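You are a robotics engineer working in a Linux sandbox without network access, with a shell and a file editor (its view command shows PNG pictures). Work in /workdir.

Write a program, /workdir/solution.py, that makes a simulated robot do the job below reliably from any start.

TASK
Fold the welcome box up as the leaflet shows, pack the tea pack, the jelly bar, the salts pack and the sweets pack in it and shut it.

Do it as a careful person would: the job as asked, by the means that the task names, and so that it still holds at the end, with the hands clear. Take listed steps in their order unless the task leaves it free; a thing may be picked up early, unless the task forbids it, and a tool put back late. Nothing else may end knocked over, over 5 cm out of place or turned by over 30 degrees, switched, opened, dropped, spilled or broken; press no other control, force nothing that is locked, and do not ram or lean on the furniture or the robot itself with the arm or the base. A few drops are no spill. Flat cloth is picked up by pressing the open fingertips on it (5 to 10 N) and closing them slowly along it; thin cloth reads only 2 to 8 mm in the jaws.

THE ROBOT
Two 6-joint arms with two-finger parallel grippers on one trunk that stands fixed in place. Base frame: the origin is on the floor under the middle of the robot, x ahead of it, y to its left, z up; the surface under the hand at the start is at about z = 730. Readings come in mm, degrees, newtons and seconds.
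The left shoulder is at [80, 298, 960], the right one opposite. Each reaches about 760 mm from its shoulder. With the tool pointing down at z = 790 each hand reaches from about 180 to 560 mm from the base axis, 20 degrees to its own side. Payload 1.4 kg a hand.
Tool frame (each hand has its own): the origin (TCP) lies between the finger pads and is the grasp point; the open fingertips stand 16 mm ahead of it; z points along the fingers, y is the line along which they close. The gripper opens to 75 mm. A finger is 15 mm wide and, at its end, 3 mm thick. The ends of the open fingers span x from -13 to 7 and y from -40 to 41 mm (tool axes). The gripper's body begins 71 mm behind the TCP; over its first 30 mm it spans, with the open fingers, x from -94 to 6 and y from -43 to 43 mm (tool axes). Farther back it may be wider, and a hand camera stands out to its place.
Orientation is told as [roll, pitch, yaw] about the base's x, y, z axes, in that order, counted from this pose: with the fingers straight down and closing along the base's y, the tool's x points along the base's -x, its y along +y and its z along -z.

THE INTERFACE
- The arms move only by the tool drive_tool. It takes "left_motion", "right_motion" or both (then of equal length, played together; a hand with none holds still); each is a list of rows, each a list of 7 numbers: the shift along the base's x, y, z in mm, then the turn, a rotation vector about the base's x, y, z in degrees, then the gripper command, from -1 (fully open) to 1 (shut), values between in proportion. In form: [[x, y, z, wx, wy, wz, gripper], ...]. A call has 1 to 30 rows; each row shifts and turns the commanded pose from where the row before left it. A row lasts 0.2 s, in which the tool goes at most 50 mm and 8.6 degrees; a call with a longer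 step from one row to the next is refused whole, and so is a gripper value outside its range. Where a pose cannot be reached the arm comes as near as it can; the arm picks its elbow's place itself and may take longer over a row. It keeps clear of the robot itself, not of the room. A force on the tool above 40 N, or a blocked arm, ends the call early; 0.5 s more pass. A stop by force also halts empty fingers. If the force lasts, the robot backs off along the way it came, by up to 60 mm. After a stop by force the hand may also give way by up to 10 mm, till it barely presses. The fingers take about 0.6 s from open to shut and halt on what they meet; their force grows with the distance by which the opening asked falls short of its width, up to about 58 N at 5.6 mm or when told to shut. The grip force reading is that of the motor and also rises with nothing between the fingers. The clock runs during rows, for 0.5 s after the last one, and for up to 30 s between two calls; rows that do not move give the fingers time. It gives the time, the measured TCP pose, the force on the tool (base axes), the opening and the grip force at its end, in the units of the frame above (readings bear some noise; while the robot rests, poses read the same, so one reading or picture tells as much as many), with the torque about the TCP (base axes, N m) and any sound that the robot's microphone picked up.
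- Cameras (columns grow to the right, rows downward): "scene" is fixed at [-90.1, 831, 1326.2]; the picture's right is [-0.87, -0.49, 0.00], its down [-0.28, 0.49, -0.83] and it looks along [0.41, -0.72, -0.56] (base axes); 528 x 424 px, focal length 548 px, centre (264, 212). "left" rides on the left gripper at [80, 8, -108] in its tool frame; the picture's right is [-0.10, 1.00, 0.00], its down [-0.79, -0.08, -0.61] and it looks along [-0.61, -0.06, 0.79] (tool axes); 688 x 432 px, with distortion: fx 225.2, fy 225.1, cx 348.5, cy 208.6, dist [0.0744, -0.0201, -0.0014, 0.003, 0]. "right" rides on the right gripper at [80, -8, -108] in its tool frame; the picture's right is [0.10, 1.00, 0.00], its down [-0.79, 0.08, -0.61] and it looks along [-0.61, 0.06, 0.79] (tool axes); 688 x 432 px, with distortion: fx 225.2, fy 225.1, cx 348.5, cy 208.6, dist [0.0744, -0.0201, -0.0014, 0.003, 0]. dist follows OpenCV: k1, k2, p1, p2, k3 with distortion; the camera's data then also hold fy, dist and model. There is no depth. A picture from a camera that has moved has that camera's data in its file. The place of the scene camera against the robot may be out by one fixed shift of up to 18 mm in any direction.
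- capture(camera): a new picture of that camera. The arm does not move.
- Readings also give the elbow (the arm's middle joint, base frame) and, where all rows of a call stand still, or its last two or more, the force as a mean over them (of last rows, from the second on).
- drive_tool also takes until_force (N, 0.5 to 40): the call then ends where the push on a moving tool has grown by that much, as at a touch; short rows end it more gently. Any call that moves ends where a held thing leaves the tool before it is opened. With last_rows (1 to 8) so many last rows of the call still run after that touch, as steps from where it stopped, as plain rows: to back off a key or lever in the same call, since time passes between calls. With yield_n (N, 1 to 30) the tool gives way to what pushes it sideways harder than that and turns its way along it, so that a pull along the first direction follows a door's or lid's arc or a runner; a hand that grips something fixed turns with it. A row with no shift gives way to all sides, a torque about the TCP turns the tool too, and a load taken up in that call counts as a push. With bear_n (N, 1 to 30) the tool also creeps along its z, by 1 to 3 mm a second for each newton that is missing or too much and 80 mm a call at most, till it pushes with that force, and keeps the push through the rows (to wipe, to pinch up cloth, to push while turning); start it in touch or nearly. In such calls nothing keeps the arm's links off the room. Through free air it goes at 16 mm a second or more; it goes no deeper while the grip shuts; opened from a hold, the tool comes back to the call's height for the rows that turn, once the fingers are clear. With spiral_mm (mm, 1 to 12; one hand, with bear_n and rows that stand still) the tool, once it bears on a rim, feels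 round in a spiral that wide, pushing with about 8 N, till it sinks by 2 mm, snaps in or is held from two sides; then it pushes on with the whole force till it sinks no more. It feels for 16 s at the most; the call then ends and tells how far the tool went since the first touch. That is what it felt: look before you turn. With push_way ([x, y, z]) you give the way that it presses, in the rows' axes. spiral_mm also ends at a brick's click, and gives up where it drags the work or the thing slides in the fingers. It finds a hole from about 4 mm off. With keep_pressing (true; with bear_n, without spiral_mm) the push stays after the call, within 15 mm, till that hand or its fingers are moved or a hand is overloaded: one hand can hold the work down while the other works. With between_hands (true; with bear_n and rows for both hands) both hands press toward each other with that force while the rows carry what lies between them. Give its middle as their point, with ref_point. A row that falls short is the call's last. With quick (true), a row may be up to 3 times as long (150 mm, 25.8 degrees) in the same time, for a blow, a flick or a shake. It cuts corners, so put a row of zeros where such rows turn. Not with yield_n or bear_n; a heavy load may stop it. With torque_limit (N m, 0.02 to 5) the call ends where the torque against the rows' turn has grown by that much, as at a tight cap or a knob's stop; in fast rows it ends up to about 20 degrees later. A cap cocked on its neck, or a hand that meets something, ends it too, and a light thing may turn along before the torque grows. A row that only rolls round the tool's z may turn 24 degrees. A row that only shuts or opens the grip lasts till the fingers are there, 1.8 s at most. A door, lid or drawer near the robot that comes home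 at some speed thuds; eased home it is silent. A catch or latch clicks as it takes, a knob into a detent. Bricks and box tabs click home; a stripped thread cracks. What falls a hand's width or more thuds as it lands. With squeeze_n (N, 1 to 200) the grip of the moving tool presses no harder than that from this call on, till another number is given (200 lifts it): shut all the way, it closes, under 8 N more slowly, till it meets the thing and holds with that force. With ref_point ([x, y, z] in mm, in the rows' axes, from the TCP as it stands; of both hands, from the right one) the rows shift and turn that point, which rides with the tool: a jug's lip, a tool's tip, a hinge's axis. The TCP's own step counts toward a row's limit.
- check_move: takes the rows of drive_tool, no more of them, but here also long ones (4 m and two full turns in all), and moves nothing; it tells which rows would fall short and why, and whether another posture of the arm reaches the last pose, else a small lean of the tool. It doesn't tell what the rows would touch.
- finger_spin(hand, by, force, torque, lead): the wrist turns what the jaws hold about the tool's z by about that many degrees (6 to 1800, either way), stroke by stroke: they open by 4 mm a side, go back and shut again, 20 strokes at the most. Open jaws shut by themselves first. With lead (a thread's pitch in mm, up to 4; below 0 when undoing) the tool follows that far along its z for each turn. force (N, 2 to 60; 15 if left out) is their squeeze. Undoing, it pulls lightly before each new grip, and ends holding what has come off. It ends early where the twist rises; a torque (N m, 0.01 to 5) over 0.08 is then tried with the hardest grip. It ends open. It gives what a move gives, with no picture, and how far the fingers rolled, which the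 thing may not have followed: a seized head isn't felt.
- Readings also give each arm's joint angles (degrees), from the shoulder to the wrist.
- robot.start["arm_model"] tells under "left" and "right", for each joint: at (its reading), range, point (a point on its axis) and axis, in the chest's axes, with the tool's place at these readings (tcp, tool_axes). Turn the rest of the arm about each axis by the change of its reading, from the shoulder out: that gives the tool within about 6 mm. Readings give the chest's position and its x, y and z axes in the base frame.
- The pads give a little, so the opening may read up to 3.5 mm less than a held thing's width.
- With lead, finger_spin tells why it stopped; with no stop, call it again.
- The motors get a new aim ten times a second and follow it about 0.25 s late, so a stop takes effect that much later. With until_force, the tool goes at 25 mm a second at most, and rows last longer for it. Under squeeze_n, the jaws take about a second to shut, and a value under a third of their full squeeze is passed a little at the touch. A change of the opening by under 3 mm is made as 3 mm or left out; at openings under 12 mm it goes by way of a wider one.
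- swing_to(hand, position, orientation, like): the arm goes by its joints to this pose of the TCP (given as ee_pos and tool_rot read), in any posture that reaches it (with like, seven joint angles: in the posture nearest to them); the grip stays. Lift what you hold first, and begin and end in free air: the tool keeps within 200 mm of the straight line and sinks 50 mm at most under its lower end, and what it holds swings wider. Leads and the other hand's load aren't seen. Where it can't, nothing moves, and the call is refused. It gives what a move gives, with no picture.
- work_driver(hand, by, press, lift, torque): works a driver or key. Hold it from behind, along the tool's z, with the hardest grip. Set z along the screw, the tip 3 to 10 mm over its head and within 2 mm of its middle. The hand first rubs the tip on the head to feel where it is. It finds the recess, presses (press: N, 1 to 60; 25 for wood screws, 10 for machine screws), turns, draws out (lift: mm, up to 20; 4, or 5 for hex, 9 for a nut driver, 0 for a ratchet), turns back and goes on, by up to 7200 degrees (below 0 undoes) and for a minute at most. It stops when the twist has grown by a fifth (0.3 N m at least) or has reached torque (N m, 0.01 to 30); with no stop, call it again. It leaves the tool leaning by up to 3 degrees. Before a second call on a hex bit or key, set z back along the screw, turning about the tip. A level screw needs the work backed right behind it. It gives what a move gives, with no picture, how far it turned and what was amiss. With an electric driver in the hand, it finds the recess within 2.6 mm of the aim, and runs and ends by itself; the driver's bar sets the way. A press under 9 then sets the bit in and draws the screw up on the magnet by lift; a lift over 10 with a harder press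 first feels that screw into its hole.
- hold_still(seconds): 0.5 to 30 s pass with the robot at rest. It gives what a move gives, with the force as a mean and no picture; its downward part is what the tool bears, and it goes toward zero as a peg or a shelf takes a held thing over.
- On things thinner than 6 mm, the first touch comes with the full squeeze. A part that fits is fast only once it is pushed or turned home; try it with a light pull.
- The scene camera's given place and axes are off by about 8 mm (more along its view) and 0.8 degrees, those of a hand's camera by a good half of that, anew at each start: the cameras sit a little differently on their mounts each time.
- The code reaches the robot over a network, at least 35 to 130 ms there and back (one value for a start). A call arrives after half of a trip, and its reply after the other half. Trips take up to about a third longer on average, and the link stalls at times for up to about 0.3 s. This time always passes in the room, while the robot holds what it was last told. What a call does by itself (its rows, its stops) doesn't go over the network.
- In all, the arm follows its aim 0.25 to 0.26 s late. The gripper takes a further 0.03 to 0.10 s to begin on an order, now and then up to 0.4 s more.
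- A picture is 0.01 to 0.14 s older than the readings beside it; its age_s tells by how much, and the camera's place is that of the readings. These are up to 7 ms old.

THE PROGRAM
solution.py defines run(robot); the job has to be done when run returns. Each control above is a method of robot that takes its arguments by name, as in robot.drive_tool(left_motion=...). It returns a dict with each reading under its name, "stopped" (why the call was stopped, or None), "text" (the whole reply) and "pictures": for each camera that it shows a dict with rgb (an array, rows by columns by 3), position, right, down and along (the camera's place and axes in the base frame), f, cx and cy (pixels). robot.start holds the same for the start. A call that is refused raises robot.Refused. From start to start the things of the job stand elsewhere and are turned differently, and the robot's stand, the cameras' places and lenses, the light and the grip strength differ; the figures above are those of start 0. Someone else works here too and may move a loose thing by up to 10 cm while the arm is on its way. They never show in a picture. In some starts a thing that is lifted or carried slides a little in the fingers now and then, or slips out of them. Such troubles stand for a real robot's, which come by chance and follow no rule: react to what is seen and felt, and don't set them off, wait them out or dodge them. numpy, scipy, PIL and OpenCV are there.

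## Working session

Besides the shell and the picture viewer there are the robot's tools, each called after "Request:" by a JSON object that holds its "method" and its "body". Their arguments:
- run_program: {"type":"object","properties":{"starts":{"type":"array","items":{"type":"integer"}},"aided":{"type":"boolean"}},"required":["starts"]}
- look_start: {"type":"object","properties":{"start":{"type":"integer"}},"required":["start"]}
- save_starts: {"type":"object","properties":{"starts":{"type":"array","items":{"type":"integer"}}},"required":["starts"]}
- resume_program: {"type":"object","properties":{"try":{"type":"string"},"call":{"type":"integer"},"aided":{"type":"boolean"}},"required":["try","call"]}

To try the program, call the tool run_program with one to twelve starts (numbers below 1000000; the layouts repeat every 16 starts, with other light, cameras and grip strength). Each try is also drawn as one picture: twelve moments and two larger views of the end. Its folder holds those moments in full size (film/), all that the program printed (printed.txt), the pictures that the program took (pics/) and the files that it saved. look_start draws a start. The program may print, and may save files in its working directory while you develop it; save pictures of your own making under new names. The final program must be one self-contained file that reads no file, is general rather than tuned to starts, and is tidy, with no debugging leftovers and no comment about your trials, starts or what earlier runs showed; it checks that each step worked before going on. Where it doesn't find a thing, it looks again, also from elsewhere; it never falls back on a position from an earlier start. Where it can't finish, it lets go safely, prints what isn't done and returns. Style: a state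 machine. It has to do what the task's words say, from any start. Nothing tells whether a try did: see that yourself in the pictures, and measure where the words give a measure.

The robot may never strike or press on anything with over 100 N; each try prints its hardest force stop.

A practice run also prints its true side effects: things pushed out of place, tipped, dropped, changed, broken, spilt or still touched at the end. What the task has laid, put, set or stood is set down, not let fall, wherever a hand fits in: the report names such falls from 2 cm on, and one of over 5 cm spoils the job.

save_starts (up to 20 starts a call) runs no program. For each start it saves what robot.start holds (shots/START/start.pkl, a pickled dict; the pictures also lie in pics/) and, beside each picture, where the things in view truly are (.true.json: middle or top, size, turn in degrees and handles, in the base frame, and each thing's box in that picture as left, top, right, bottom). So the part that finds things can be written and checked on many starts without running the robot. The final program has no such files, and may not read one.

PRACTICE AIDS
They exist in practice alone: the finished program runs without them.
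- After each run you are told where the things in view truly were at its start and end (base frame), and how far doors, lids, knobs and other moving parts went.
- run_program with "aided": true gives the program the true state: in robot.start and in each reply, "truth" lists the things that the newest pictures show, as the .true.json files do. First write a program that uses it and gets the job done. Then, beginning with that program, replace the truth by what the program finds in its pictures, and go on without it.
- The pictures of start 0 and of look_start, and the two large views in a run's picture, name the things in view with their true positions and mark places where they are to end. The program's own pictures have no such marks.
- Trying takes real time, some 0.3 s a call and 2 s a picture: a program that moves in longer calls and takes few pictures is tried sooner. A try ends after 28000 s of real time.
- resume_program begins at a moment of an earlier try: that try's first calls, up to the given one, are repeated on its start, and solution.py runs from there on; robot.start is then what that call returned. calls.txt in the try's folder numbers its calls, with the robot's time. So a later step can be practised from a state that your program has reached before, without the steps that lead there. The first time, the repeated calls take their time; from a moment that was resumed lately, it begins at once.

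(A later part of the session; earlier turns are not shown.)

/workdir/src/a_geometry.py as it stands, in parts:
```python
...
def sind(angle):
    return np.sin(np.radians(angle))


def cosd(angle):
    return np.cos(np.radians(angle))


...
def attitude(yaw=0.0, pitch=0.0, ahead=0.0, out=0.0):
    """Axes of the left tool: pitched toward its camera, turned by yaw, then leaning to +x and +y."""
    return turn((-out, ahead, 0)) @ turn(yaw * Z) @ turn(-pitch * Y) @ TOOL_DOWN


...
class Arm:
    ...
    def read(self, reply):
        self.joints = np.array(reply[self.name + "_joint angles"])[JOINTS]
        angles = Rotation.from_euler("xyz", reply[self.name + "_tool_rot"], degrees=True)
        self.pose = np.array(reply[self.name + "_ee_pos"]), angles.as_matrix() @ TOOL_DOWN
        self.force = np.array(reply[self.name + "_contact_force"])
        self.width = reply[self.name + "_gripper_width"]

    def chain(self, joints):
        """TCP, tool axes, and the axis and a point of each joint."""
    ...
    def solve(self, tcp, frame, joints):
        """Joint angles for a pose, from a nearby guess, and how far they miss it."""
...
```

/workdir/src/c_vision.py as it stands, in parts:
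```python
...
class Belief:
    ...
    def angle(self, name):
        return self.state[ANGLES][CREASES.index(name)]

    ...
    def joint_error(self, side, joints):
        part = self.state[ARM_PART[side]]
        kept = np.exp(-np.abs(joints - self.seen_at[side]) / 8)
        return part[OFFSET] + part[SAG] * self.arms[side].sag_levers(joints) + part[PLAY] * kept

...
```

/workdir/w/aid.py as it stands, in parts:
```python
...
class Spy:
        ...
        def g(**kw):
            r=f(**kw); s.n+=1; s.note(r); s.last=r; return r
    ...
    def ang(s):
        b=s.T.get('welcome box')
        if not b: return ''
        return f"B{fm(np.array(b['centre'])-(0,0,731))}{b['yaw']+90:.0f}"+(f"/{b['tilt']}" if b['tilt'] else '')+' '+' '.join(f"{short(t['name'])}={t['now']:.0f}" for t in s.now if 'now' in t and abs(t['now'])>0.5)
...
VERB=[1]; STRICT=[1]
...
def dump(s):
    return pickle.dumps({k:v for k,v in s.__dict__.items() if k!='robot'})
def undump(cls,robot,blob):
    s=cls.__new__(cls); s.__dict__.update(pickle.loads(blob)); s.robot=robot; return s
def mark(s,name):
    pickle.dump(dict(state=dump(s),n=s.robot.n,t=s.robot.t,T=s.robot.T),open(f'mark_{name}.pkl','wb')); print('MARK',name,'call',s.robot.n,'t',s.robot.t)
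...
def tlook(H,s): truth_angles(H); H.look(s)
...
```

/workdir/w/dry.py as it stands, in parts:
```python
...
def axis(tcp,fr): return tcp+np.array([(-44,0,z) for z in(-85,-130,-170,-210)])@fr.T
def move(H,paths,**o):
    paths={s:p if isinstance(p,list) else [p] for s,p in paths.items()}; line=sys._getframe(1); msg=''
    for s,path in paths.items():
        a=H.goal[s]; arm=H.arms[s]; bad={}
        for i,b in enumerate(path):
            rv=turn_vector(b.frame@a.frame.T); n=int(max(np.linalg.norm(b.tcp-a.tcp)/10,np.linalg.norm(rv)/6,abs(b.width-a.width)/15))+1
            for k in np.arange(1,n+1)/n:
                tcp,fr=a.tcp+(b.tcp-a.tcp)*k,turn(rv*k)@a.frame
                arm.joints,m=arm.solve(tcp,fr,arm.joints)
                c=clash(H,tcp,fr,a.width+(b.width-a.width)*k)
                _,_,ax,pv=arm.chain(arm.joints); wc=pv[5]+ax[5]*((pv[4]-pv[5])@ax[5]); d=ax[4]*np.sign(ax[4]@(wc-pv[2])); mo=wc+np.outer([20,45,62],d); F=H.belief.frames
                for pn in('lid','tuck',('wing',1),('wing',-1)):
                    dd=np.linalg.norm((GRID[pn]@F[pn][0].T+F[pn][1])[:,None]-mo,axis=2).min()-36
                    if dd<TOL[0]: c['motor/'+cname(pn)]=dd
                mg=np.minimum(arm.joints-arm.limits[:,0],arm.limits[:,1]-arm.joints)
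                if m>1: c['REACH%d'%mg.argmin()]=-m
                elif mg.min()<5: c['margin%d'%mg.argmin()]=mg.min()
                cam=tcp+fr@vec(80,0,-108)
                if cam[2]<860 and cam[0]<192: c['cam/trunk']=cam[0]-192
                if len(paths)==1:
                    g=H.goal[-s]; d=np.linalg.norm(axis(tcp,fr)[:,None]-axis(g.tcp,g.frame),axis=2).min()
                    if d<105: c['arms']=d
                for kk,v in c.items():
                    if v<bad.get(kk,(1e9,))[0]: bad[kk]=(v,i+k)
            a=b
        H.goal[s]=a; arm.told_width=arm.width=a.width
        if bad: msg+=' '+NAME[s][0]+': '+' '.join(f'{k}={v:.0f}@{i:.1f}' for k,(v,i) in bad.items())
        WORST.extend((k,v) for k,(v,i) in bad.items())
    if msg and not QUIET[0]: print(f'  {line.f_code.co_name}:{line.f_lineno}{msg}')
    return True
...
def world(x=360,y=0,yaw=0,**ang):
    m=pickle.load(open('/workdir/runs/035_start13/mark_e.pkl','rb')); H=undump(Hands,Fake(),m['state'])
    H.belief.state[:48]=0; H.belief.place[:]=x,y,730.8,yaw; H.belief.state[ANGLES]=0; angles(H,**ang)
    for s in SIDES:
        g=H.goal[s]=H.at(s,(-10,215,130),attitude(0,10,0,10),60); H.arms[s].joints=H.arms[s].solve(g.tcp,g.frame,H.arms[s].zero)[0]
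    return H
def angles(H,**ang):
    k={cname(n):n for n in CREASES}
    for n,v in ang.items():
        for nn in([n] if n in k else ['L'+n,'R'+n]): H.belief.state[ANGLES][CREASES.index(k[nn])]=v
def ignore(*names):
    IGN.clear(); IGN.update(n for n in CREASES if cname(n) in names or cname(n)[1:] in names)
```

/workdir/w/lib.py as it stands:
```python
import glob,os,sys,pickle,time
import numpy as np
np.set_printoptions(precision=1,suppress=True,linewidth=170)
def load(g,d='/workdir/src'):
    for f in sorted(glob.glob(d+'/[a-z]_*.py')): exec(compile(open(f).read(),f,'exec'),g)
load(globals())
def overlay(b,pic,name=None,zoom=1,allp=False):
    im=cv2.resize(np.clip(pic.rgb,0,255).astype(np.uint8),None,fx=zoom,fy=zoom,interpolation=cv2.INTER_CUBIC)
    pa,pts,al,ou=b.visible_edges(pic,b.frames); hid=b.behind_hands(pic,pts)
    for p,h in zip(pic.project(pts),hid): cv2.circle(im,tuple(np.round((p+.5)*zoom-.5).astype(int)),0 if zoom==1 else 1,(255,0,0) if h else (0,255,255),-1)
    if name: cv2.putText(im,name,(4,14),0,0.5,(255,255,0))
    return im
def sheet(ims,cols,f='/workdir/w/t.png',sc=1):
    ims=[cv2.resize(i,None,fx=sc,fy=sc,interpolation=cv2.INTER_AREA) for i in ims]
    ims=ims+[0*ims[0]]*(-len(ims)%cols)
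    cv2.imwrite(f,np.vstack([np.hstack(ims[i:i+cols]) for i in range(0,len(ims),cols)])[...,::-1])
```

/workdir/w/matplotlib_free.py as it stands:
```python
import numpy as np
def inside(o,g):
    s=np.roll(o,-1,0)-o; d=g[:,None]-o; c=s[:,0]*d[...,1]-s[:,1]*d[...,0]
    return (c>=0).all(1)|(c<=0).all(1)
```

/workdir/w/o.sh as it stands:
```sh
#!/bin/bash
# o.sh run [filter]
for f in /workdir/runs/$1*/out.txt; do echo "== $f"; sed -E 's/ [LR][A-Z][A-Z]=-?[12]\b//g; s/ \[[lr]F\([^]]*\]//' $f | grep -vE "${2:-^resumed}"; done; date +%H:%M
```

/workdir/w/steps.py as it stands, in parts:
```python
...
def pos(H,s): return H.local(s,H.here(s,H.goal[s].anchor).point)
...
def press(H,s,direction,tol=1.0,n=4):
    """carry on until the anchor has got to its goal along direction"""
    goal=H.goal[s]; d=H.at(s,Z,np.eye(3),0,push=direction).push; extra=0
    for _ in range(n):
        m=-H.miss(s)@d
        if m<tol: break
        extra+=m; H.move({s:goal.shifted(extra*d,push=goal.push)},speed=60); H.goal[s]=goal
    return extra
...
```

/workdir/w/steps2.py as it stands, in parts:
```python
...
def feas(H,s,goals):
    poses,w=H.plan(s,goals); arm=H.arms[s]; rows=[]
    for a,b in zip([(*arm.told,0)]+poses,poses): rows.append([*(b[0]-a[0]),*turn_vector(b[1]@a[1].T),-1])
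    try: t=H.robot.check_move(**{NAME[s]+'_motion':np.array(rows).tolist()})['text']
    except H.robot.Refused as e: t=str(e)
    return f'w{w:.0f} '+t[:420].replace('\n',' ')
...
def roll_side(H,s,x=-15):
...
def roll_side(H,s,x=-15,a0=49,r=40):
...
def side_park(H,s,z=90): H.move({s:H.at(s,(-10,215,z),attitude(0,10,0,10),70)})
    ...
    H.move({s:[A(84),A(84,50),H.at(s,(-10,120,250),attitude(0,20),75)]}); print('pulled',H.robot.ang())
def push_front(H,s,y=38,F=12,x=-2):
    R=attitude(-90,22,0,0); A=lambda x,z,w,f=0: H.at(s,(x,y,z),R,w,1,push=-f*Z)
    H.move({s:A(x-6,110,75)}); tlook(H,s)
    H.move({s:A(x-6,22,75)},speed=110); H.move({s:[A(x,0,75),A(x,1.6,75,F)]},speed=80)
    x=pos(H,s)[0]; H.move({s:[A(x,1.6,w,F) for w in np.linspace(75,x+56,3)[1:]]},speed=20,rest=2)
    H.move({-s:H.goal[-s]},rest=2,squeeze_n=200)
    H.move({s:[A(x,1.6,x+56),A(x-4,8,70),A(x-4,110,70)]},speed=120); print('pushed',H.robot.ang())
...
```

```bash
cd /workdir; cat >> w/aid.py <<'E'
def resume_pic(robot,run,n):
    m=pickle.load(open(glob.glob(f'/workdir/runs/{run}*/p{n:03d}.pkl')[0],'rb')); robot.n=n
    robot.T={**{t['name']:t for t in m['truth']},**robot.T}; return undump(Hands,robot,m['state'])
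E
cat > solution.py <<'E'
import sys; sys.path.insert(0,'/workdir/w')
from steps2 import *
import itertools
@main
def run(robot,st):
    H=resume_pic(robot,'049_start13',169); VERB[0]=1; s=RIGHT; out=[]
    H.move({s:H.at(s,(-20,190,115),attitude(-90,10),70)})
    def test(name,g):
        t=feas(H,s,[g]); ok='other arm' not in t; j=H.arms[s].solve(g.tcp,g.frame,H.arms[s].joints)[0]
        m=re.search(r'short by ([\d.]+)',t); out.append((name,ok,j-H.belief.joint_error(s,j),H.arms[LEFT].joints,float(m.group(1)) if m else 0)); return ('ok' if not m else 'X'+m.group(1) if not ok else 'r'+m.group(1))
    for pitch in(10,22,35):
        print('N',pitch,[(y,test('N',H.at(s,(-2,y,1.6),attitude(-90,pitch),65,1))) for y in(38,50,62,74,90)])
    for pitch,lean in((25,0),(25,10),(35,0),(15,0)):
        print('F',pitch,lean,[(y,z,test('F',H.at(s,(-15,y,z),attitude(0,pitch,0,lean),0))) for y,z in((60,21),(70,21),(80,21),(90,21),(100,21),(70,50),(70,80))])
    pickle.dump(out,open('survey.pkl','wb'))
E
```

```text
(no output)
```

Request:
{"method": "resume_program", "body": {"try": "049_start13", "call": 169, "aided": true}}

```text
start 13: the program ran to its end; ended at 316 s after 44 calls; force stops 0; side effects: welcome box is still touched; welcome box left front ear is still touched; welcome box left back ear is still touched; welcome box left side is still touched; picture: runs/050_start13/film.png
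truly, at the start (base frame, mm): welcome box middle [361.0, -5.0, 731.0], turned -91.0 degrees; tea pack middle [442.0, 287.0, 738.0], turned -10.0 degrees; welcome box inside top [365.0, -6.0, 732.0], turned -91.0 degrees; jelly bar middle [342.0, 247.0, 738.0], turned -78.0 degrees; salts pack middle [350.0, -344.0, 738.0], turned 119.0 degrees; sweets pack middle [513.0, -325.0, 738.0], turned 50.0 degrees; welcome box right wall top middle [358.0, -158.0, 731.0], turned to 0.0 degrees (shut 90.0, open 0.0); welcome box right outer wall middle [359.0, -127.0, 731.0], turned to -0.0 degrees (shut 90.0, open 0.0); welcome box right inner wall middle [358.0, -189.0, 731.0], turned to 0.0 degrees (shut 90.0, open 0.0); welcome box right back ear middle [442.0, -122.0, 731.0], turned to 0.0 degrees (shut 90.0, open 0.0); welcome box right front ear middle [276.0, -120.0, 731.0], turned to -0.0 degrees (shut 90.0, open 0.0); welcome box left front ear middle [280.0, 111.0, 731.0], turned to -0.0 degrees (shut 90.0, open 0.0); welcome box left outer wall middle [363.0, 116.0, 731.0], turned to -0.0 degrees (shut 90.0, open 0.0); welcome box left wall top middle [363.0, 147.0, 731.0], turned to 0.0 degrees (shut 90.0, open 0.0); welcome box left inner wall middle [364.0, 178.0, 731.0], turned to 0.0 degrees (shut 90.0, open 0.0); welcome box back wall middle [445.0, -7.0, 731.0], turned to -0.0 degrees (shut 90.0, open 0.0)
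truly, at the end (base frame, mm): welcome box middle [377.0, -5.0, 731.0], turned -96.0 degrees; tea pack middle [453.0, 377.0, 738.0], turned -11.0 degrees; welcome box inside top [381.0, -5.0, 732.0], turned -96.0 degrees; jelly bar middle [342.0, 379.0, 738.0], turned -78.0 degrees; salts pack middle [350.0, -344.0, 738.0], turned 119.0 degrees; sweets pack middle [513.0, -325.0, 738.0], turned 50.0 degrees; welcome box left outer wall middle [389.0, 116.0, 731.0], turned to 0.0 degrees (shut 90.0, open 0.0); welcome box left back ear middle [417.0, 85.0, 757.0], turned to 84.5 degrees (shut 90.0, open 0.0); welcome box left front ear middle [344.0, 93.0, 765.0], turned to 83.6 degrees (shut 90.0, open 0.0); welcome box left wall top middle [393.0, 147.0, 731.0], turned to 0.9 degrees (shut 90.0, open 0.0); welcome box right inner wall middle [360.0, -171.0, 783.0], turned to 1.1 degrees (shut 90.0, open 0.0); welcome box left inner wall middle [396.0, 177.0, 732.0], turned to 0.9 degrees (shut 90.0, open 0.0); welcome box right wall top middle [363.0, -146.0, 765.0], turned to 1.1 degrees (shut 90.0, open 0.0); welcome box left lid wing middle [440.0, 96.0, 845.0], turned to -1.5 degrees (shut 90.0, open 0.0); welcome box back wall middle [432.0, -10.0, 760.0], turned to 91.6 degrees (shut 90.0, open 0.0); welcome box front wall middle [311.0, 2.0, 757.0], turned to 68.8 degrees (shut 90.0, open 0.0)
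truly, parts that move: welcome box right wall top turns from 90 (shut) to 0 (open) degrees: 0 at the start, 0 to 1.1 on the way, 1.1 at the end; welcome box right outer wall turns from 90 (shut) to 0 (open) degrees: -0 at the start, -0 to 36.6 on the way, 36.6 at the end; welcome box right inner wall turns from 90 (shut) to 0 (open) degrees: 0 at the start, 0 to 1.2 on the way, 1.1 at the end; welcome box right back ear turns from 90 (shut) to 0 (open) degrees: 0 at the start, 0 to 0 on the way, 0 at the end; welcome box right front ear turns from 90 (shut) to 0 (open) degrees: -0 at the start, -0 to 79.8 on the way, 79.8 at the end; welcome box left front ear turns from 90 (shut) to 0 (open) degrees: -0 at the start, -0 to 83.6 on the way, 83.6 at the end; welcome box left outer wall turns from 90 (shut) to 0 (open) degrees: -0 at the start, -0 to 35.2 on the way, 0 at the end; welcome box left wall top turns from 90 (shut) to 0 (open) degrees: 0 at the start, 0 to 1.1 on the way, 0.9 at the end
```

```bash
cd /workdir; w/o.sh 050 | cut -c1-200
```

```text
== /workdir/runs/050_start13/out.txt
170 r(-21 189 113) e(-1 1 -2) F(0 0 0) w68.9 B(377 -5 0)-6 LBE=84 LFE=84 BW=92 FW=69 RLW=-18
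N 10 [(38, 'X18.0'), (50, 'X9.0'), (62, 'ok'), (74, 'ok'), (90, 'ok')]
N 22 [(38, 'ok'), (50, 'ok'), (62, 'ok'), (74, 'ok'), (90, 'ok')]
N 35 [(38, 'ok'), (50, 'ok'), (62, 'ok'), (74, 'ok'), (90, 'ok')]
F 25 0 [(60, 21, 'ok'), (70, 21, 'ok'), (80, 21, 'ok'), (90, 21, 'ok'), (100, 21, 'ok'), (70, 50, 'ok'), (70, 80, 'ok')]
F 25 10 [(60, 21, 'ok'), (70, 21, 'ok'), (80, 21, 'ok'), (90, 21, 'ok'), (100, 21, 'ok'), (70, 50, 'ok'), (70, 80, 'ok')]
F 35 0 [(60, 21, 'ok'), (70, 21, 'ok'), (80, 21, 'ok'), (90, 21, 'ok'), (100, 21, 'ok'), (70, 50, 'ok'), (70, 80, 'ok')]
F 15 0 [(60, 21, 'ok'), (70, 21, 'ok'), (80, 21, 'ok'), (90, 21, 'ok'), (100, 21, 'ok'), (70, 50, 'ok'), (70, 80, 'ok')]
13:37
```

```bash
cd /workdir; sed -i 's/y=38,F=12/y=54,F=12/' w/steps2.py; cat > solution.py <<'E'
import sys; sys.path.insert(0,'/workdir/w')
from steps2 import *
@main
def run(robot,st):
    H=resume_pic(robot,'049_start13',169); VERB[0]=1
    push_front(H,RIGHT)
    H.move({RIGHT:H.at(RIGHT,(-20,190,115),attitude(-90,10),70)}); side_park(H,RIGHT); mark(H,'b'); tlook(H,RIGHT); roll_side(H,RIGHT,a0=32); mark(H,'s2')
E
```

```text
(no output)
```

Request:
{"method": "resume_program", "body": {"try": "049_start13", "call": 169, "aided": true}}

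```text
start 13: the program ran to its end; ended at 346 s after 26 calls; force stops 0; side effects: welcome box is still touched; welcome box left front ear is still touched; welcome box left back ear is still touched; welcome box left side is still touched; picture: runs/051_start13/film.png
truly, at the start (base frame, mm): welcome box middle [361.0, -5.0, 731.0], turned -91.0 degrees; tea pack middle [442.0, 287.0, 738.0], turned -10.0 degrees; welcome box inside top [365.0, -6.0, 732.0], turned -91.0 degrees; jelly bar middle [342.0, 247.0, 738.0], turned -78.0 degrees; salts pack middle [350.0, -344.0, 738.0], turned 119.0 degrees; sweets pack middle [513.0, -325.0, 738.0], turned 50.0 degrees; welcome box right wall top middle [358.0, -158.0, 731.0], turned to 0.0 degrees (shut 90.0, open 0.0); welcome box right outer wall middle [359.0, -127.0, 731.0], turned to -0.0 degrees (shut 90.0, open 0.0); welcome box right inner wall middle [358.0, -189.0, 731.0], turned to 0.0 degrees (shut 90.0, open 0.0); welcome box right back ear middle [442.0, -122.0, 731.0], turned to 0.0 degrees (shut 90.0, open 0.0); welcome box right front ear middle [276.0, -120.0, 731.0], turned to -0.0 degrees (shut 90.0, open 0.0); welcome box left front ear middle [280.0, 111.0, 731.0], turned to -0.0 degrees (shut 90.0, open 0.0); welcome box left outer wall middle [363.0, 116.0, 731.0], turned to -0.0 degrees (shut 90.0, open 0.0); welcome box left wall top middle [363.0, 147.0, 731.0], turned to 0.0 degrees (shut 90.0, open 0.0); welcome box left inner wall middle [364.0, 178.0, 731.0], turned to 0.0 degrees (shut 90.0, open 0.0); welcome box back wall middle [445.0, -7.0, 731.0], turned to -0.0 degrees (shut 90.0, open 0.0)
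truly, at the end (base frame, mm): welcome box middle [379.0, -5.0, 731.0], turned -95.0 degrees; tea pack middle [453.0, 377.0, 738.0], turned -11.0 degrees; welcome box inside top [382.0, -5.0, 732.0], turned -95.0 degrees; jelly bar middle [342.0, 379.0, 738.0], turned -78.0 degrees; salts pack middle [350.0, -344.0, 738.0], turned 119.0 degrees; sweets pack middle [513.0, -325.0, 738.0], turned 50.0 degrees; welcome box left outer wall middle [390.0, 116.0, 731.0], turned to 0.1 degrees (shut 90.0, open 0.0); welcome box left front ear middle [350.0, 92.0, 762.0], turned to 83.8 degrees (shut 90.0, open 0.0); welcome box left back ear middle [418.0, 85.0, 757.0], turned to 84.7 degrees (shut 90.0, open 0.0); welcome box right inner wall middle [369.0, -110.0, 794.0], turned to 68.3 degrees (shut 90.0, open 0.0); welcome box left wall top middle [392.0, 147.0, 731.0], turned to 0.8 degrees (shut 90.0, open 0.0); welcome box right wall top middle [367.0, -134.0, 778.0], turned to 32.4 degrees (shut 90.0, open 0.0); welcome box right front ear middle [333.0, -96.0, 762.0], turned to 79.9 degrees (shut 90.0, open 0.0); welcome box right lid wing middle [429.0, -115.0, 845.0], turned to -18.1 degrees (shut 90.0, open 0.0); welcome box left inner wall middle [395.0, 177.0, 732.0], turned to 0.9 degrees (shut 90.0, open 0.0); welcome box right outer wall middle [368.0, -116.0, 754.0], turned to 51.0 degrees (shut 90.0, open 0.0)
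truly, parts that move: welcome box right wall top turns from 90 (shut) to 0 (open) degrees: 0 at the start, 0 to 64.9 on the way, 32.4 at the end; welcome box right outer wall turns from 90 (shut) to 0 (open) degrees: -0 at the start, -0 to 90.4 on the way, 51 at the end; welcome box right inner wall turns from 90 (shut) to 0 (open) degrees: 0 at the start, 0 to 123.8 on the way, 68.3 at the end; welcome box right back ear turns from 90 (shut) to 0 (open) degrees: 0 at the start, 0 to 89.8 on the way, 89.5 at the end; welcome box right front ear turns from 90 (shut) to 0 (open) degrees: -0 at the start, -0 to 95.6 on the way, 79.9 at the end; welcome box left front ear turns from 90 (shut) to 0 (open) degrees: -0 at the start, -0 to 83.9 on the way, 83.8 at the end; welcome box left outer wall turns from 90 (shut) to 0 (open) degrees: -0 at the start, -0 to 0.1 on the way, 0.1 at the end; welcome box left wall top turns from 90 (shut) to 0 (open) degrees: 0 at the start, 0 to 0.9 on the way, 0.8 at the end
```

```bash
cd /workdir; w/o.sh 051 | sed -E 's/ (RLW|LFE|LBE)[=~]-?[0-9]+//g' | cut -c1-170
```

```text
== /workdir/runs/051_start13/out.txt
170 r(-10 53 107) e(-2 1 -3) F(0 1 0) B(377 -5 0)-6 RFE=80 FW=69 BW=92
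171  look r 78/143 d (-3 0 1) P (375 -4 731 -6) FW~69 BW~92 RFE~80 RBE~82 ROW~37 RWT~2 RIW~2 | B(377 -5 0)-6 RFE=80 FW=69 BW=92
172 r(-7 52 23) e(1 2 1) F(1 0 0) B(377 -5 0)-6 RFE=80 FW=69 ROW=35 RBE=88
173 r(-6 54 3) e(-4 0 1) F(0 0 12) B(377 -5 0)-6 RFE=80 FW=69 ROW=35 RBE=88
174 r(-15 53 2) e(-9 2 1) F(-3 0 16) w51.1 B(378 -5 0)-5 RFE=80 FW=77 ROW=35 RBE=88
175 l(-8 93 0) e(-9 4 -2) F(-2 0 16) w1.7 B(378 -5 0)-5 RFE=80 FW=77 ROW=35 RBE=88
176 r(-12 55 107) e(-2 0 -3) F(0 0 -1) w69.8 B(378 -5 0)-5 RFE=80 FW=78 BW=92
pushed B(378 -5 0)-5 RFE=80 FW=78 BW=92
177 r(-19 188 113) e(1 2 -2) F(1 1 0) w69.8 B(378 -5 0)-5 FW=78 BW=92
178 r(-11 214 88) e(-1 1 -2) F(1 0 1) w69.8 B(378 -5 0)-5 FW=78 BW=92 ROW=35
MARK b call 178 t 321.6
179  look r 177/262 d (-5 1 -1) P (375 -4 731 -6) FW~78 BW~91 RFE~80 RBE~82 ROW~35 | B(378 -5 0)-5 FW=78 BW=92
180 r(0 208 47) e(0 -1 -1) F(0 0 0) B(378 -5 0)-5 FW=78 BW=92
181 r(0 192 45) e(0 0 -1) F(-1 0 0) B(378 -5 0)-5 ROW=35 FW=78
182 r(-17 119 98) e(-2 1 -1) F(0 -1 0) w47.8 B(378 -5 0)-5 RIW=4 RWT=4 ROW=73 RFE=85
183 r(-19 59 97) e(-3 2 0) F(0 -1 1) w50.6 B(378 -5 0)-5 RIW=15 RWT=28 RFE=92 ROW=90
184 r(-19 50 86) e(-4 2 0) F(-1 -1 1) w53.8 B(378 -5 0)-5 RIW=14 RWT=45 RFE=93 ROW=90 RBE=90
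185 r(-19 46 74) e(-3 1 -1) F(0 1 1) w59.8 B(378 -5 0)-5 RWT=60 RIW=14 RFE=96 ROW=90 RBE=90
186 r(-19 48 59) e(-4 -2 -2) F(-1 0 2) w51.8 B(378 -5 0)-5 RWT=65 RIW=30 RFE=92 ROW=88 RBE=90
187 r(-20 55 47) e(-5 -4 -4) F(0 0 1) w45.8 B(378 -5 0)-5 RWT=57 RIW=56 RFE=90 ROW=88 RBE=90
188 r(-19 62 38) e(-5 -5 -3) F(0 0 1) w38.9 B(378 -5 0)-5 RWT=52 RFE=89 RIW=79 ROW=88 RBE=90
189 r(-17 68 31) e(-3 -4 0) F(0 1 2) w30.0 B(378 -5 0)-5 RIW=96 RFE=89 RWT=46 ROW=89 RBE=90
190 r(-16 74 30) e(-1 -1 5) F(-2 -1 5) w22.8 B(378 -5 0)-5 RIW=108 RFE=89 RWT=42 ROW=89 RBE=90
191 r(-16 81 29) e(-1 0 7) F(0 0 4) w14.6 B(378 -5 0)-5 RFE=90 RIW=119 RWT=44 ROW=90 RBE=90
192 r(-17 91 28) e(-2 -1 7) F(-1 -1 4) w7.2 B(378 -5 0)-5 RFE=90 RIW=124 RWT=52 ROW=90 RBE=90
pinched B(378 -5 0)-5 RFE=90 RIW=124 RWT=52 ROW=90 RBE=90
MARK p call 192 t 342.7
193 r(-15 86 29) e(1 4 8) F(0 0 0) w24.2 B(378 -5 0)-5 RIW=109 RFE=89 RWT=45 ROW=89 RBE=90
194 r(-18 92 96) e(-3 -1 -4) F(1 0 0) w24.2 B(379 -5 0)-5 RIW=68 RWT=32 RFE=80 ROW=51
195  look r 96/229 d (-2 3 0) P (376 -4 731 -6) FW~78 BW~91 RFE~80 RBE~82 ROW~52 RWT~32 RIW~68 | B(379 -5 0)-5 RIW=68 RWT=32 RFE=80 ROW=51
rest B(379 -5 0)-5 RIW=68 RWT=32 RFE=80 ROW=51
MARK s2 call 195 t 346.0
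13:41
```

```bash
cd /workdir; cat >> w/steps2.py <<'E'
def clamp_down(H,o,first=True):
    if first: H.move({o:clamp_goal(H,o,50,95,y=95)})
    tlook(H,o)
    H.move({o:[clamp_goal(H,o,34,70,y=95),clamp_goal(H,o,34,18,y=95),clamp_goal(H,o,12,14,y=90)]},speed=80); H.move({o:[clamp_goal(H,o,12,2,y=89),clamp_goal(H,o,12,1.6,4,y=89)]},speed=80)
def clamp_goal(H,o,w,z,f=0,y=90.5): return H.at(o,(4,y,z),attitude(0,32),w,push=(.2*f,0,-f))
def pull_back(H,s,top=91):
    a0=H.belief.angle('back')
    def A(a,up=0): return H.at(s,vec(56+219*cosd(a),45,219*sind(a)+up),attitude(0,np.interp(a,[50,95],[34,18])),0,anchor=vec(6.5,0,-8))
    H.move({s:[H.at(s,(0,130,250),attitude(0,20),0),A(80,45),A(a0-6,50),A(a0-6)]})
    H.move({s:[A(a) for a in np.linspace(a0,top,4)]},speed=130,rest=1); press(H,s,-X,2,2)
    H.move({-s:clamp_goal(H,-s,0,1.6,1)},rest=6,squeeze_n=4)
    H.move({s:[A(84),A(84,50),H.at(s,(-10,120,250),attitude(0,20),75)]}); print('pulled',H.robot.ang())
def push_front(H,s,y=54,F=15,x=-2):
    R=attitude(-90,22,0,0); A=lambda x,z,w,f=0: H.at(s,(x,y,z),R,w,1,push=(.2*f,0,-f))
    H.move({s:A(x-6,110,75)}); tlook(H,s)
    H.move({s:A(x-6,22,75)},speed=110); H.move({s:[A(x,0,75),A(x,1.6,75,F)]},speed=80)
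    for _ in range(3):
        x=pos(H,s)[0]; w=H.arms[s].width
        if x-w>-58.5: break
        H.move({s:A(x,1.6,x+56.5,F)},speed=20,rest=2)
    H.move({-s:H.goal[-s]},rest=2,squeeze_n=200); H.move({-s:clamp_goal(H,-s,0,1.6,14)})
    H.move({s:[A(x,1.6,x+56),A(x-4,8,70),A(x-4,110,70)]},speed=120); print('pushed',H.robot.ang())
E
cat > solution.py <<'E'
import sys; sys.path.insert(0,'/workdir/w')
from steps2 import *
@main
def run(robot,st):
    H=resume_pic(robot,'049_start13',161); VERB[0]=1
    clamp_down(H,LEFT,False); pull_back(H,RIGHT); push_front(H,RIGHT)
    H.move({RIGHT:H.at(RIGHT,(-20,190,115),attitude(-90,10),70)}); side_park(H,RIGHT); mark(H,'b'); tlook(H,RIGHT); roll_side(H,RIGHT,a0=32); mark(H,'s2')
E
```

```text
(no output)
```

Request:
{"method": "resume_program", "body": {"try": "049_start13", "call": 161, "aided": true}}

```text
start 13: the program ran to its end; ended at 312 s after 12 calls; force stops 0; side effects: welcome box left front ear is still touched; welcome box left back ear is still touched; welcome box left side is still touched; picture: runs/052_start13/film.png
truly, at the start (base frame, mm): welcome box middle [361.0, -5.0, 731.0], turned -91.0 degrees; tea pack middle [442.0, 287.0, 738.0], turned -10.0 degrees; welcome box inside top [365.0, -6.0, 732.0], turned -91.0 degrees; jelly bar middle [342.0, 247.0, 738.0], turned -78.0 degrees; salts pack middle [350.0, -344.0, 738.0], turned 119.0 degrees; sweets pack middle [513.0, -325.0, 738.0], turned 50.0 degrees; welcome box right wall top middle [358.0, -158.0, 731.0], turned to 0.0 degrees (shut 90.0, open 0.0); welcome box right outer wall middle [359.0, -127.0, 731.0], turned to -0.0 degrees (shut 90.0, open 0.0); welcome box right inner wall middle [358.0,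 -189.0, 731.0], turned to 0.0 degrees (shut 90.0, open 0.0); welcome box right back ear middle [442.0, -122.0, 731.0], turned to 0.0 degrees (shut 90.0, open 0.0); welcome box right front ear middle [276.0, -120.0, 731.0], turned to -0.0 degrees (shut 90.0, open 0.0); welcome box left front ear middle [280.0, 111.0, 731.0], turned to -0.0 degrees (shut 90.0, open 0.0); welcome box left outer wall middle [363.0, 116.0, 731.0], turned to -0.0 degrees (shut 90.0, open 0.0); welcome box left wall top middle [363.0, 147.0, 731.0], turned to 0.0 degrees (shut 90.0, open 0.0); welcome box left inner wall middle [364.0, 178.0, 731.0], turned to 0.0 degrees (shut 90.0, open 0.0); welcome box back wall middle [445.0, -7.0, 731.0], turned to -0.0 degrees (shut 90.0, open 0.0)
truly, at the end (base frame, mm): welcome box middle [377.0, -3.0, 731.0], turned -97.0 degrees; tea pack middle [453.0, 377.0, 738.0], turned -11.0 degrees; welcome box inside top [381.0, -3.0, 732.0], turned -97.0 degrees; jelly bar middle [342.0, 379.0, 738.0], turned -78.0 degrees; sweets pack middle [513.0, -325.0, 738.0], turned 50.0 degrees; welcome box left back ear middle [421.0, 84.0, 759.0], turned to 88.7 degrees (shut 90.0, open 0.0); welcome box left outer wall middle [392.0, 118.0, 734.0], turned to 5.8 degrees (shut 90.0, open 0.0); welcome box right front ear middle [323.0, -92.0, 765.0], turned to 79.7 degrees (shut 90.0, open 0.0); welcome box left front ear middle [346.0, 94.0, 765.0], turned to 86.9 degrees (shut 90.0, open 0.0); welcome box left wall top middle [395.0, 149.0, 737.0], turned to 0.9 degrees (shut 90.0, open 0.0); welcome box front wall middle [312.0, 5.0, 757.0], turned to 68.7 degrees (shut 90.0, open 0.0); welcome box right outer wall middle [364.0, -119.0, 747.0], turned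 to 34.0 degrees (shut 90.0, open 0.0); welcome box right back ear middle [399.0, -100.0, 759.0], turned to 82.2 degrees (shut 90.0, open 0.0); welcome box left inner wall middle [399.0, 178.0, 741.0], turned to 0.9 degrees (shut 90.0, open 0.0); welcome box right wall top middle [360.0, -144.0, 764.0], turned to 1.1 degrees (shut 90.0, open 0.0); welcome box back wall middle [434.0, -10.0, 760.0], turned to 87.4 degrees (shut 90.0, open 0.0)
truly, parts that move: welcome box right wall top turns from 90 (shut) to 0 (open) degrees: 0 at the start, 0 to 1.1 on the way, 1.1 at the end; welcome box right outer wall turns from 90 (shut) to 0 (open) degrees: -0 at the start, -0 to 36.6 on the way, 34 at the end; welcome box right inner wall turns from 90 (shut) to 0 (open) degrees: 0 at the start, 0 to 1.2 on the way, 1.2 at the end; welcome box right back ear turns from 90 (shut) to 0 (open) degrees: 0 at the start, 0 to 82.2 on the way, 82.2 at the end; welcome box right front ear turns from 90 (shut) to 0 (open) degrees: -0 at the start, -0 to 79.8 on the way, 79.7 at the end; welcome box left front ear turns from 90 (shut) to 0 (open) degrees: -0 at the start, -0 to 86.9 on the way, 86.9 at the end; welcome box left outer wall turns from 90 (shut) to 0 (open) degrees: -0 at the start, -0 to 35.2 on the way, 5.8 at the end; welcome box left wall top turns from 90 (shut) to 0 (open) degrees: 0 at the start, 0 to 1.1 on the way, 0.9 at the end
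```

```bash
cd /workdir; w/o.sh 052 | sed -E 's/ (RLW|LFE|LBE)[=~]-?[0-9]+//g' | cut -c1-170
```

```text
== /workdir/runs/052_start13/out.txt
162  look l 136/236 d (-1 -3 -2) P (374 -4 731 -6) FW~69 BW~58 LOW~35 RFE~80 RBE~82 ROW~37 | B(376 -5 0)-7 LOW=35 FW=69 BW=58
163 l(4 93 15) e(0 3 1) F(0 0 0) w11.5 B(376 -5 0)-7 LOW=35 BW=58 FW=69
164 l(4 93 2) e(0 4 0) F(-2 0 6) w11.5 B(376 -5 0)-7 BW=58 FW=69
165 r(189 43 174) e(-1 2 1) F(2 1 1) B(376 -5 0)-7 BW=58 FW=69
166 r(55 46 216) e(3 -1 -3) F(2 1 1) B(376 -5 0)-7 TF=3 LID=3 BW=88
167 r(53 46 216) e(4 -1 -3) F(2 0 1) B(376 -5 0)-7 TF=4 LID=4 BW=87
168 l(5 92 3) e(1 1 2) F(1 -1 2) w1.7 B(377 -3 0)-7 LOW=5 TF=4 BW=88 LID=5
169 r(-10 121 247) e(0 -1 -3) F(0 0 0) B(377 -3 0)-7 LOW=6 BW=87 FW=69 TF=1
pulled B(377 -3 0)-7 LOW=6 BW=87 FW=69 TF=1
170 r(-7 54 109) e(0 0 -1) F(1 1 -1) B(377 -3 0)-7 LOW=6 RFE=80 BW=87 FW=69
171  look r 113/155 d (-2 -3 1) P (375 -4 731 -6) FW~69 BW~87 LOW~6 RFE~80 RBE~82 ROW~37 | B(377 -3 0)-7 LOW=6 RFE=80 BW=87 FW=69
 !!   row 5 (row 5: the arm would meet the other arm; short by 7.0 mm and 0.0 degrees) off [5, 9]
  at stop [('(5 92 3)', '(0 0 2)'), ('(-7 53 30)', '(0 0 0)')] B(377 -3 0)-7 LOW=6 RFE=80 FW=69 ROW=34 RBE=82 BW=87
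  after ['(-1 0 2)', '(0 1 0)']
Trouble stop ['run:6', 'push_front:418', 'move:87']
13:44
```

```bash
cd /workdir; cat > w/t16.py <<'E'
from dry import *; from steps2 import *
H=world(375,-4,-6)
def J(s,g,push=False):
    a=H.arms[s]; j=a.solve(g.tcp,g.frame,a.joints)[0]
    if push:
        _,_,ax,pv=a.chain(j); j=j+np.cross(ax,g.point-pv)@g.push/STIFFNESS
    return j
def segs(s,j):
    tcp,fr,ax,pv=H.arms[s].chain(j); wc=pv[5]+ax[5]*((pv[4]-pv[5])@ax[5]); d=ax[4]*np.sign(ax[4]@(wc-pv[2]))
    L=lambda a,b: np.linspace(a,b,12)
    return dict(motor=L(wc,wc+60*d),axis=L(wc,tcp+fr@vec(-44,0,-86)),body=L(tcp+fr@vec(-94,0,-86),tcp+fr@vec(6,0,-86)),fore=L(pv[2],pv[3]),cam=L(tcp+fr@vec(0,0,-130),tcp+fr@vec(80,0,-108))),wc,pv
def show(name,near,far):
    for push in(0,1):
        A,wa,pv=segs(RIGHT,J(RIGHT,near)); B,wb,_=segs(LEFT,J(LEFT,far,push))
        D=sorted((round(np.linalg.norm(A[a][:,None]-B[b],axis=2).min()),a+'/'+b) for a in A for b in B)
        print(name,'told' if push else 'meas',D[:4])
far=lambda x,f: H.at(LEFT,(x,93,1),attitude(0,32),0,push=-f*Z)
N=lambda x,y,z,p,w=75: H.at(RIGHT,(x,y,z),attitude(-90,p),w,1)
show('049 lim',N(-9,37,81,22),far(-9,14)); show('052 lim',N(-7,53,30,22),far(5,1))
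show('N10 38 X18',N(-2,38,1.6,10,65),far(-9,14));show('N10 50 X9',N(-2,50,1.6,10,65),far(-9,14));show('N10 62 ok',N(-2,62,1.6,10,65),far(-9,14));show('N22 38 ok',N(-2,38,1.6,22,65),far(-9,14))
show('051 ok',N(-8,53,40,22),far(-9,14)); show('F15 ok',H.at(RIGHT,(-15,60,21),attitude(0,15),0),far(-9,14));show('F35 ok',H.at(RIGHT,(-15,60,21),attitude(0,35),0),far(-9,14))
E
python w/t16.py
```

```text
049 lim meas [(55, 'body/motor'), (82, 'body/axis'), (99, 'axis/motor'), (109, 'body/fore')]
049 lim told [(72, 'body/motor'), (106, 'axis/motor'), (110, 'body/axis'), (111, 'body/fore')]
052 lim meas [(87, 'body/motor'), (91, 'body/axis'), (99, 'body/cam'), (101, 'motor/motor')]
052 lim told [(86, 'body/motor'), (92, 'body/axis'), (101, 'body/cam'), (102, 'motor/motor')]
N10 38 X18 meas [(45, 'motor/motor'), (51, 'body/axis'), (51, 'body/body'), (68, 'body/cam')]
N10 38 X18 told [(60, 'body/motor'), (65, 'motor/motor'), (72, 'body/axis'), (73, 'body/body')]
N10 50 X9 meas [(57, 'motor/motor'), (62, 'body/axis'), (63, 'body/body'), (77, 'body/cam')]
N10 50 X9 told [(67, 'body/motor'), (75, 'motor/motor'), (83, 'body/axis'), (84, 'body/body')]
N10 62 ok meas [(69, 'motor/motor'), (74, 'body/axis'), (75, 'body/body'), (87, 'body/cam')]
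N10 62 ok told [(75, 'body/motor'), (86, 'motor/motor'), (94, 'body/axis'), (95, 'body/body')]
N22 38 ok meas [(76, 'body/axis'), (79, 'body/body'), (85, 'motor/motor'), (88, 'body/cam')]
N22 38 ok told [(68, 'body/motor'), (97, 'body/axis'), (102, 'body/body'), (105, 'motor/motor')]
051 ok meas [(78, 'body/motor'), (91, 'body/axis'), (103, 'motor/motor'), (106, 'body/cam')]
051 ok told [(73, 'body/motor'), (110, 'body/axis'), (120, 'axis/motor'), (132, 'motor/motor')]
F15 ok meas [(96, 'motor/motor'), (125, 'axis/motor'), (137, 'cam/motor'), (138, 'motor/body')]
F15 ok told [(122, 'motor/motor'), (135, 'cam/motor'), (137, 'axis/motor'), (142, 'body/motor')]
F35 ok meas [(86, 'motor/motor'), (118, 'motor/axis'), (137, 'axis/motor'), (137, 'body/motor')]
F35 ok told [(105, 'motor/motor'), (136, 'axis/motor'), (138, 'body/motor'), (143, 'motor/fore')]
```

```bash
cd /workdir; python - <<'E'
s=open('w/dry.py').read()
old=s[s.index("                if len(paths)==1:"):s.index("                for kk,v in c.items():")]
new='''                if len(paths)==1:
                    A,B=segs(H,s,arm.joints,b),segs(H,-s,H.arms[-s].joints,H.goal[-s])
                    for p in A:
                        for q in B:
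                            d=np.linalg.norm(A[p][:,None]-B[q],axis=2).min()-(72 if 'motor' in(p,q) or 'fore' in(p,q) else 50 if 'cam' in(p,q) else 92)
                            if d<TOL[0]: c[f'ARM{p}/{q}']=d
'''
s=s.replace(old,new).replace("def move(H,paths","""def segs(H,s,j,g):
    a=H.arms[s]; _,_,ax,pv=a.chain(j); j=j+np.cross(ax,g.point-pv)@g.push/STIFFNESS
    tcp,fr,ax,pv=a.chain(j); wc=pv[5]+ax[5]*((pv[4]-pv[5])@ax[5]); d=ax[4]*np.sign(ax[4]@(wc-pv[2])); L=lambda a,b: np.linspace(a,b,8)
    return dict(motor=L(wc,wc+60*d),axis=L(wc,tcp+fr@vec(-44,0,-86)),body=L(tcp+fr@vec(-94,0,-86),tcp+fr@vec(6,0,-86)),fore=L(pv[2],pv[3]),cam=L(tcp+fr@vec(0,0,-130),tcp+fr@vec(80,0,-108)))
def move(H,paths""")
open('w/dry.py','w').write(s)
s=open('w/steps2.py').read()
i=s.rindex('def pull_back'); t=s[i:]
t=t.replace("top=91","top=93").replace("rest=6,squeeze_n=4)","rest=6,squeeze_n=4); H.move({-s:clamp_goal(H,-s,0,1.6,12)})").replace("y=54,F=15","y=60,F=15")
open('w/steps2.py','w').write(s[:i]+t)
E
cat > w/t13.py <<'E'
from dry import *; from steps2 import *
TOL[0]=8; H=world(376,-6,-7,FW=69,BW=58,FE=81,BE=82,OW=35); ignore('ROW','RIW','RWT','FE','BE','FW','LOW')
side_park(H,RIGHT); clamp_down(H,LEFT); pull_back(H,RIGHT); print('90'); angles(H,BW=90); push_front(H,RIGHT); angles(H,FW=90);H.move({RIGHT:H.at(RIGHT,(-20,190,115),attitude(-90,10),70)});side_park(H,RIGHT); roll_side(H,RIGHT,a0=32)
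E
python w/t13.py
```

```text
  pull_back:411 r: fin/TF=8@4.0
  pull_back:412 r: fin/TF=-1@1.2 tip/TF=-3@1.4
pulled 
90
  push_front:418 r: cam/RIW=2@1.0
  push_front:422 r: cam/RIW=3@0.5 motor/TF=7@1.0
  push_front:424 r: cam/RIW=3@1.0 motor/TF=7@1.0
pushed 
pinched 
rest 
```

Request:
{"method": "resume_program", "body": {"try": "049_start13", "call": 161, "aided": true}}

```text
start 13: the program ran to its end; ended at 347 s after 36 calls; force stops 0; side effects: welcome box is still touched; welcome box left front ear is still touched; welcome box left back ear is still touched; welcome box left side is still touched; picture: runs/053_start13/film.png
truly, at the start (base frame, mm): welcome box middle [361.0, -5.0, 731.0], turned -91.0 degrees; tea pack middle [442.0, 287.0, 738.0], turned -10.0 degrees; welcome box inside top [365.0, -6.0, 732.0], turned -91.0 degrees; jelly bar middle [342.0, 247.0, 738.0], turned -78.0 degrees; salts pack middle [350.0, -344.0, 738.0], turned 119.0 degrees; sweets pack middle [513.0, -325.0, 738.0], turned 50.0 degrees; welcome box right wall top middle [358.0, -158.0, 731.0], turned to 0.0 degrees (shut 90.0, open 0.0); welcome box right outer wall middle [359.0, -127.0, 731.0], turned to -0.0 degrees (shut 90.0, open 0.0); welcome box right inner wall middle [358.0, -189.0, 731.0], turned to 0.0 degrees (shut 90.0, open 0.0); welcome box right back ear middle [442.0, -122.0, 731.0], turned to 0.0 degrees (shut 90.0, open 0.0); welcome box right front ear middle [276.0, -120.0, 731.0], turned to -0.0 degrees (shut 90.0, open 0.0); welcome box left front ear middle [280.0, 111.0, 731.0], turned to -0.0 degrees (shut 90.0, open 0.0); welcome box left outer wall middle [363.0, 116.0, 731.0], turned to -0.0 degrees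 (shut 90.0, open 0.0); welcome box left wall top middle [363.0, 147.0, 731.0], turned to 0.0 degrees (shut 90.0, open 0.0); welcome box left inner wall middle [364.0, 178.0, 731.0], turned to 0.0 degrees (shut 90.0, open 0.0); welcome box back wall middle [445.0, -7.0, 731.0], turned to -0.0 degrees (shut 90.0, open 0.0)
truly, at the end (base frame, mm): welcome box middle [376.0, -3.0, 731.0], turned -98.0 degrees; tea pack middle [453.0, 377.0, 738.0], turned -11.0 degrees; welcome box inside top [380.0, -3.0, 732.0], turned -98.0 degrees; jelly bar middle [342.0, 379.0, 738.0], turned -78.0 degrees; salts pack middle [350.0, -344.0, 738.0], turned 119.0 degrees; sweets pack middle [513.0, -325.0, 738.0], turned 50.0 degrees; welcome box left back ear middle [421.0, 83.0, 759.0], turned to 89.9 degrees (shut 90.0, open 0.0); welcome box left outer wall middle [394.0, 118.0, 735.0], turned to 8.4 degrees (shut 90.0, open 0.0); welcome box left front ear middle [355.0, 93.0, 761.0], turned to 89.7 degrees (shut 90.0, open 0.0); welcome box right inner wall middle [362.0, -107.0, 794.0], turned to 59.1 degrees (shut 90.0, open 0.0); welcome box left wall top middle [398.0, 148.0, 740.0], turned to 0.8 degrees (shut 90.0, open 0.0); welcome box right wall top middle [358.0, -131.0, 778.0], turned to 40.6 degrees (shut 90.0, open 0.0); welcome box right front ear middle [328.0, -91.0, 761.0], turned to 81.6 degrees (shut 90.0, open 0.0); welcome box right lid wing middle [427.0, -116.0, 844.0], turned to -18.1 degrees (shut 90.0, open 0.0); welcome box left inner wall middle [402.0, 178.0, 745.0], turned to 0.9 degrees (shut 90.0, open 0.0); welcome box right outer wall middle [361.0, -113.0, 753.0], turned to 50.4 degrees (shut 90.0, open 0.0)
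truly, parts that move: welcome box right wall top turns from 90 (shut) to 0 (open) degrees: 0 at the start, 0 to 78.2 on the way, 40.6 at the end; welcome box right outer wall turns from 90 (shut) to 0 (open) degrees: -0 at the start, -0 to 90.4 on the way, 50.4 at the end; welcome box right inner wall turns from 90 (shut) to 0 (open) degrees: 0 at the start, 0 to 108.3 on the way, 59.1 at the end; welcome box right back ear turns from 90 (shut) to 0 (open) degrees: 0 at the start, 0 to 90 on the way, 89.4 at the end; welcome box right front ear turns from 90 (shut) to 0 (open) degrees: -0 at the start, -0 to 92.5 on the way, 81.6 at the end; welcome box left front ear turns from 90 (shut) to 0 (open) degrees: -0 at the start, -0 to 90 on the way, 89.7 at the end; welcome box left outer wall turns from 90 (shut) to 0 (open) degrees: -0 at the start, -0 to 35.2 on the way, 8.4 at the end; welcome box left wall top turns from 90 (shut) to 0 (open) degrees: 0 at the start, 0 to 1.1 on the way, 0.8 at the end
```

```bash
cd /workdir; w/o.sh 053 | sed -E 's/ (RLW|LFE|LBE|LOW)[=~]-?[0-9]+//g' | cut -c1-170 | tail -n +5
```

```text
165 r(188 43 173) e(-3 2 0) F(2 0 1) B(376 -6 0)-7 BW=58 FW=69
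166 r(50 46 216) e(5 -2 -3) F(1 0 1) B(375 -6 0)-8 TF=5 LID=5 BW=88
167 r(45 45 217) e(6 -1 -2) F(2 0 1) B(375 -6 1)-8 TF=6 LID=7 BW=87
168 l(4 92 3) e(1 2 1) F(1 -1 1) w1.7 B(375 -2 0)-9 TF=5 BW=87 LID=6
169 l(3 91 1) e(-1 1 -1) F(-2 2 10) w1.7 B(375 -2 0)-9 TF=4 BW=88 LID=6
170 r(-9 120 247) e(1 0 -3) F(2 1 1) B(375 -2 0)-9 BW=88 FW=69 TF=1
pulled B(375 -2 0)-9 BW=88 FW=69 TF=1
171 r(-8 62 110) e(-1 -2 0) F(0 0 -1) B(375 -2 0)-9 RFE=80 BW=88 FW=69
172  look r 106/172 d (0 -4 1) P (374 -4 731 -6) FW~69 BW~90 RFE~80 RBE~82 ROW~37 | B(375 -2 0)-9 RFE=80 BW=88 FW=69
173 r(-8 59 25) e(1 1 3) F(0 -1 1) B(375 -2 0)-9 RFE=80 FW=69 ROW=32 RBE=82 BW=88
174 r(-5 62 3) e(-3 -2 1) F(-4 0 17) B(375 -2 0)-9 RFE=80 ROW=32 FW=69 RBE=82 BW=88
175 r(-6 62 2) e(-1 -2 0) F(-3 -1 16) w51.6 B(375 -2 0)-9 RFE=80 ROW=31 FW=87 RBE=82 BW=88
176 l(3 92 1) e(-1 1 -1) F(-1 -1 10) w1.7 B(375 -2 0)-9 RFE=80 ROW=31 FW=87 RBE=82 BW=88
177 l(3 92 1) e(-1 1 -1) F(-2 0 12) w1.7 B(375 -2 0)-9 RFE=80 ROW=31 FW=87 RBE=82 BW=88
178 r(-13 60 106) e(-2 0 -4) F(1 0 0) w69.8 B(376 -2 0)-8 RFE=80 BW=88 FW=85
pushed B(376 -2 0)-8 RFE=80 BW=88 FW=85
179 r(-20 190 113) e(0 0 -2) F(1 0 0) w69.8 B(376 -2 0)-8 BW=88 FW=85
180 r(-11 214 89) e(-1 2 -1) F(1 0 1) w69.8 B(376 -2 0)-8 BW=88 FW=85
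MARK b call 180 t 323.2
181  look r 139/261 d (3 0 3) P (375 -4 731 -6) FW~85 BW~90 RFE~80 RBE~82 ROW~37 | B(376 -2 0)-8 BW=88 FW=85
182 r(0 208 47) e(0 -1 -1) F(0 0 0) B(376 -2 0)-8 BW=88 FW=85
183 r(0 192 45) e(0 -1 -1) F(0 -1 0) B(376 -2 0)-8 ROW=27 BW=88 FW=85
184 r(-16 119 100) e(-1 0 0) F(1 0 -1) w47.5 B(376 -2 0)-8 RIW=4 RWT=4 ROW=72 RFE=86
185 r(-17 59 97) e(-2 2 1) F(0 -1 2) w50.6 B(376 -2 0)-8 RIW=14 RWT=26 RFE=90 ROW=90 RBE=90
186 r(-18 50 86) e(-3 1 0) F(0 -1 0) w53.5 B(376 -2 0)-8 RIW=14 RWT=45 RFE=91 ROW=90 RBE=90
187 r(-18 46 75) e(-3 0 0) F(0 0 1) w59.8 B(376 -2 0)-8 RWT=61 RIW=13 RFE=92 ROW=90 RBE=90
188 r(-19 49 60) e(-4 -2 -2) F(-1 0 2) w52.6 B(376 -2 0)-8 RWT=78 RIW=18 RFE=92 ROW=86 RBE=89
189 r(-18 52 50) e(-3 -1 -1) F(1 1 2) w45.6 B(376 -2 0)-8 RWT=67 RIW=46 RFE=90 ROW=86 RBE=89
190 r(-18 60 39) e(-4 -3 -2) F(1 1 2) w38.6 B(376 -2 0)-8 RWT=60 RIW=76 RFE=89 ROW=87 RBE=89
191 r(-18 73 28) e(-4 -9 -3) F(0 1 0) w30.7 B(376 -2 0)-8 RFE=89 ROW=89 RIW=91 RWT=75 RBE=89
192 r(-18 79 24) e(-4 -6 -1) F(0 1 0) w21.8 B(376 -2 0)-8 RFE=90 ROW=89 RIW=100 RWT=75 RBE=90
193 r(-16 81 23) e(-1 0 1) F(0 1 0) w13.9 B(376 -2 0)-8 RFE=90 RIW=102 ROW=90 RWT=74 RBE=90
194 r(-15 86 24) e(0 4 3) F(1 2 1) w5.5 B(376 -2 0)-8 RFE=90 RIW=108 ROW=90 RWT=72 RBE=90
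pinched B(376 -2 0)-8 RFE=90 RIW=108 ROW=90 RWT=72 RBE=90
MARK p call 194 t 343.6
195 r(-16 87 23) e(0 3 2) F(0 1 1) w23.8 B(376 -2 0)-8 RFE=89 ROW=89 RIW=100 RWT=68 RBE=89
196 r(-17 90 98) e(-2 0 -2) F(0 0 -1) w23.5 B(376 -3 0)-8 RIW=59 RWT=41 RFE=82 ROW=50
197  look r 91/214 d (-2 -1 0) P (375 -4 731 -7) FW~85 BW~90 RFE~82 RBE~82 ROW~51 RWT~41 RIW~59 | B(376 -3 0)-8 RIW=59 RWT=41 RFE=82 ROW=50
rest B(376 -3 0)-8 RIW=59 RWT=41 RFE=82 ROW=50
MARK s2 call 197 t 346.5
13:49
```

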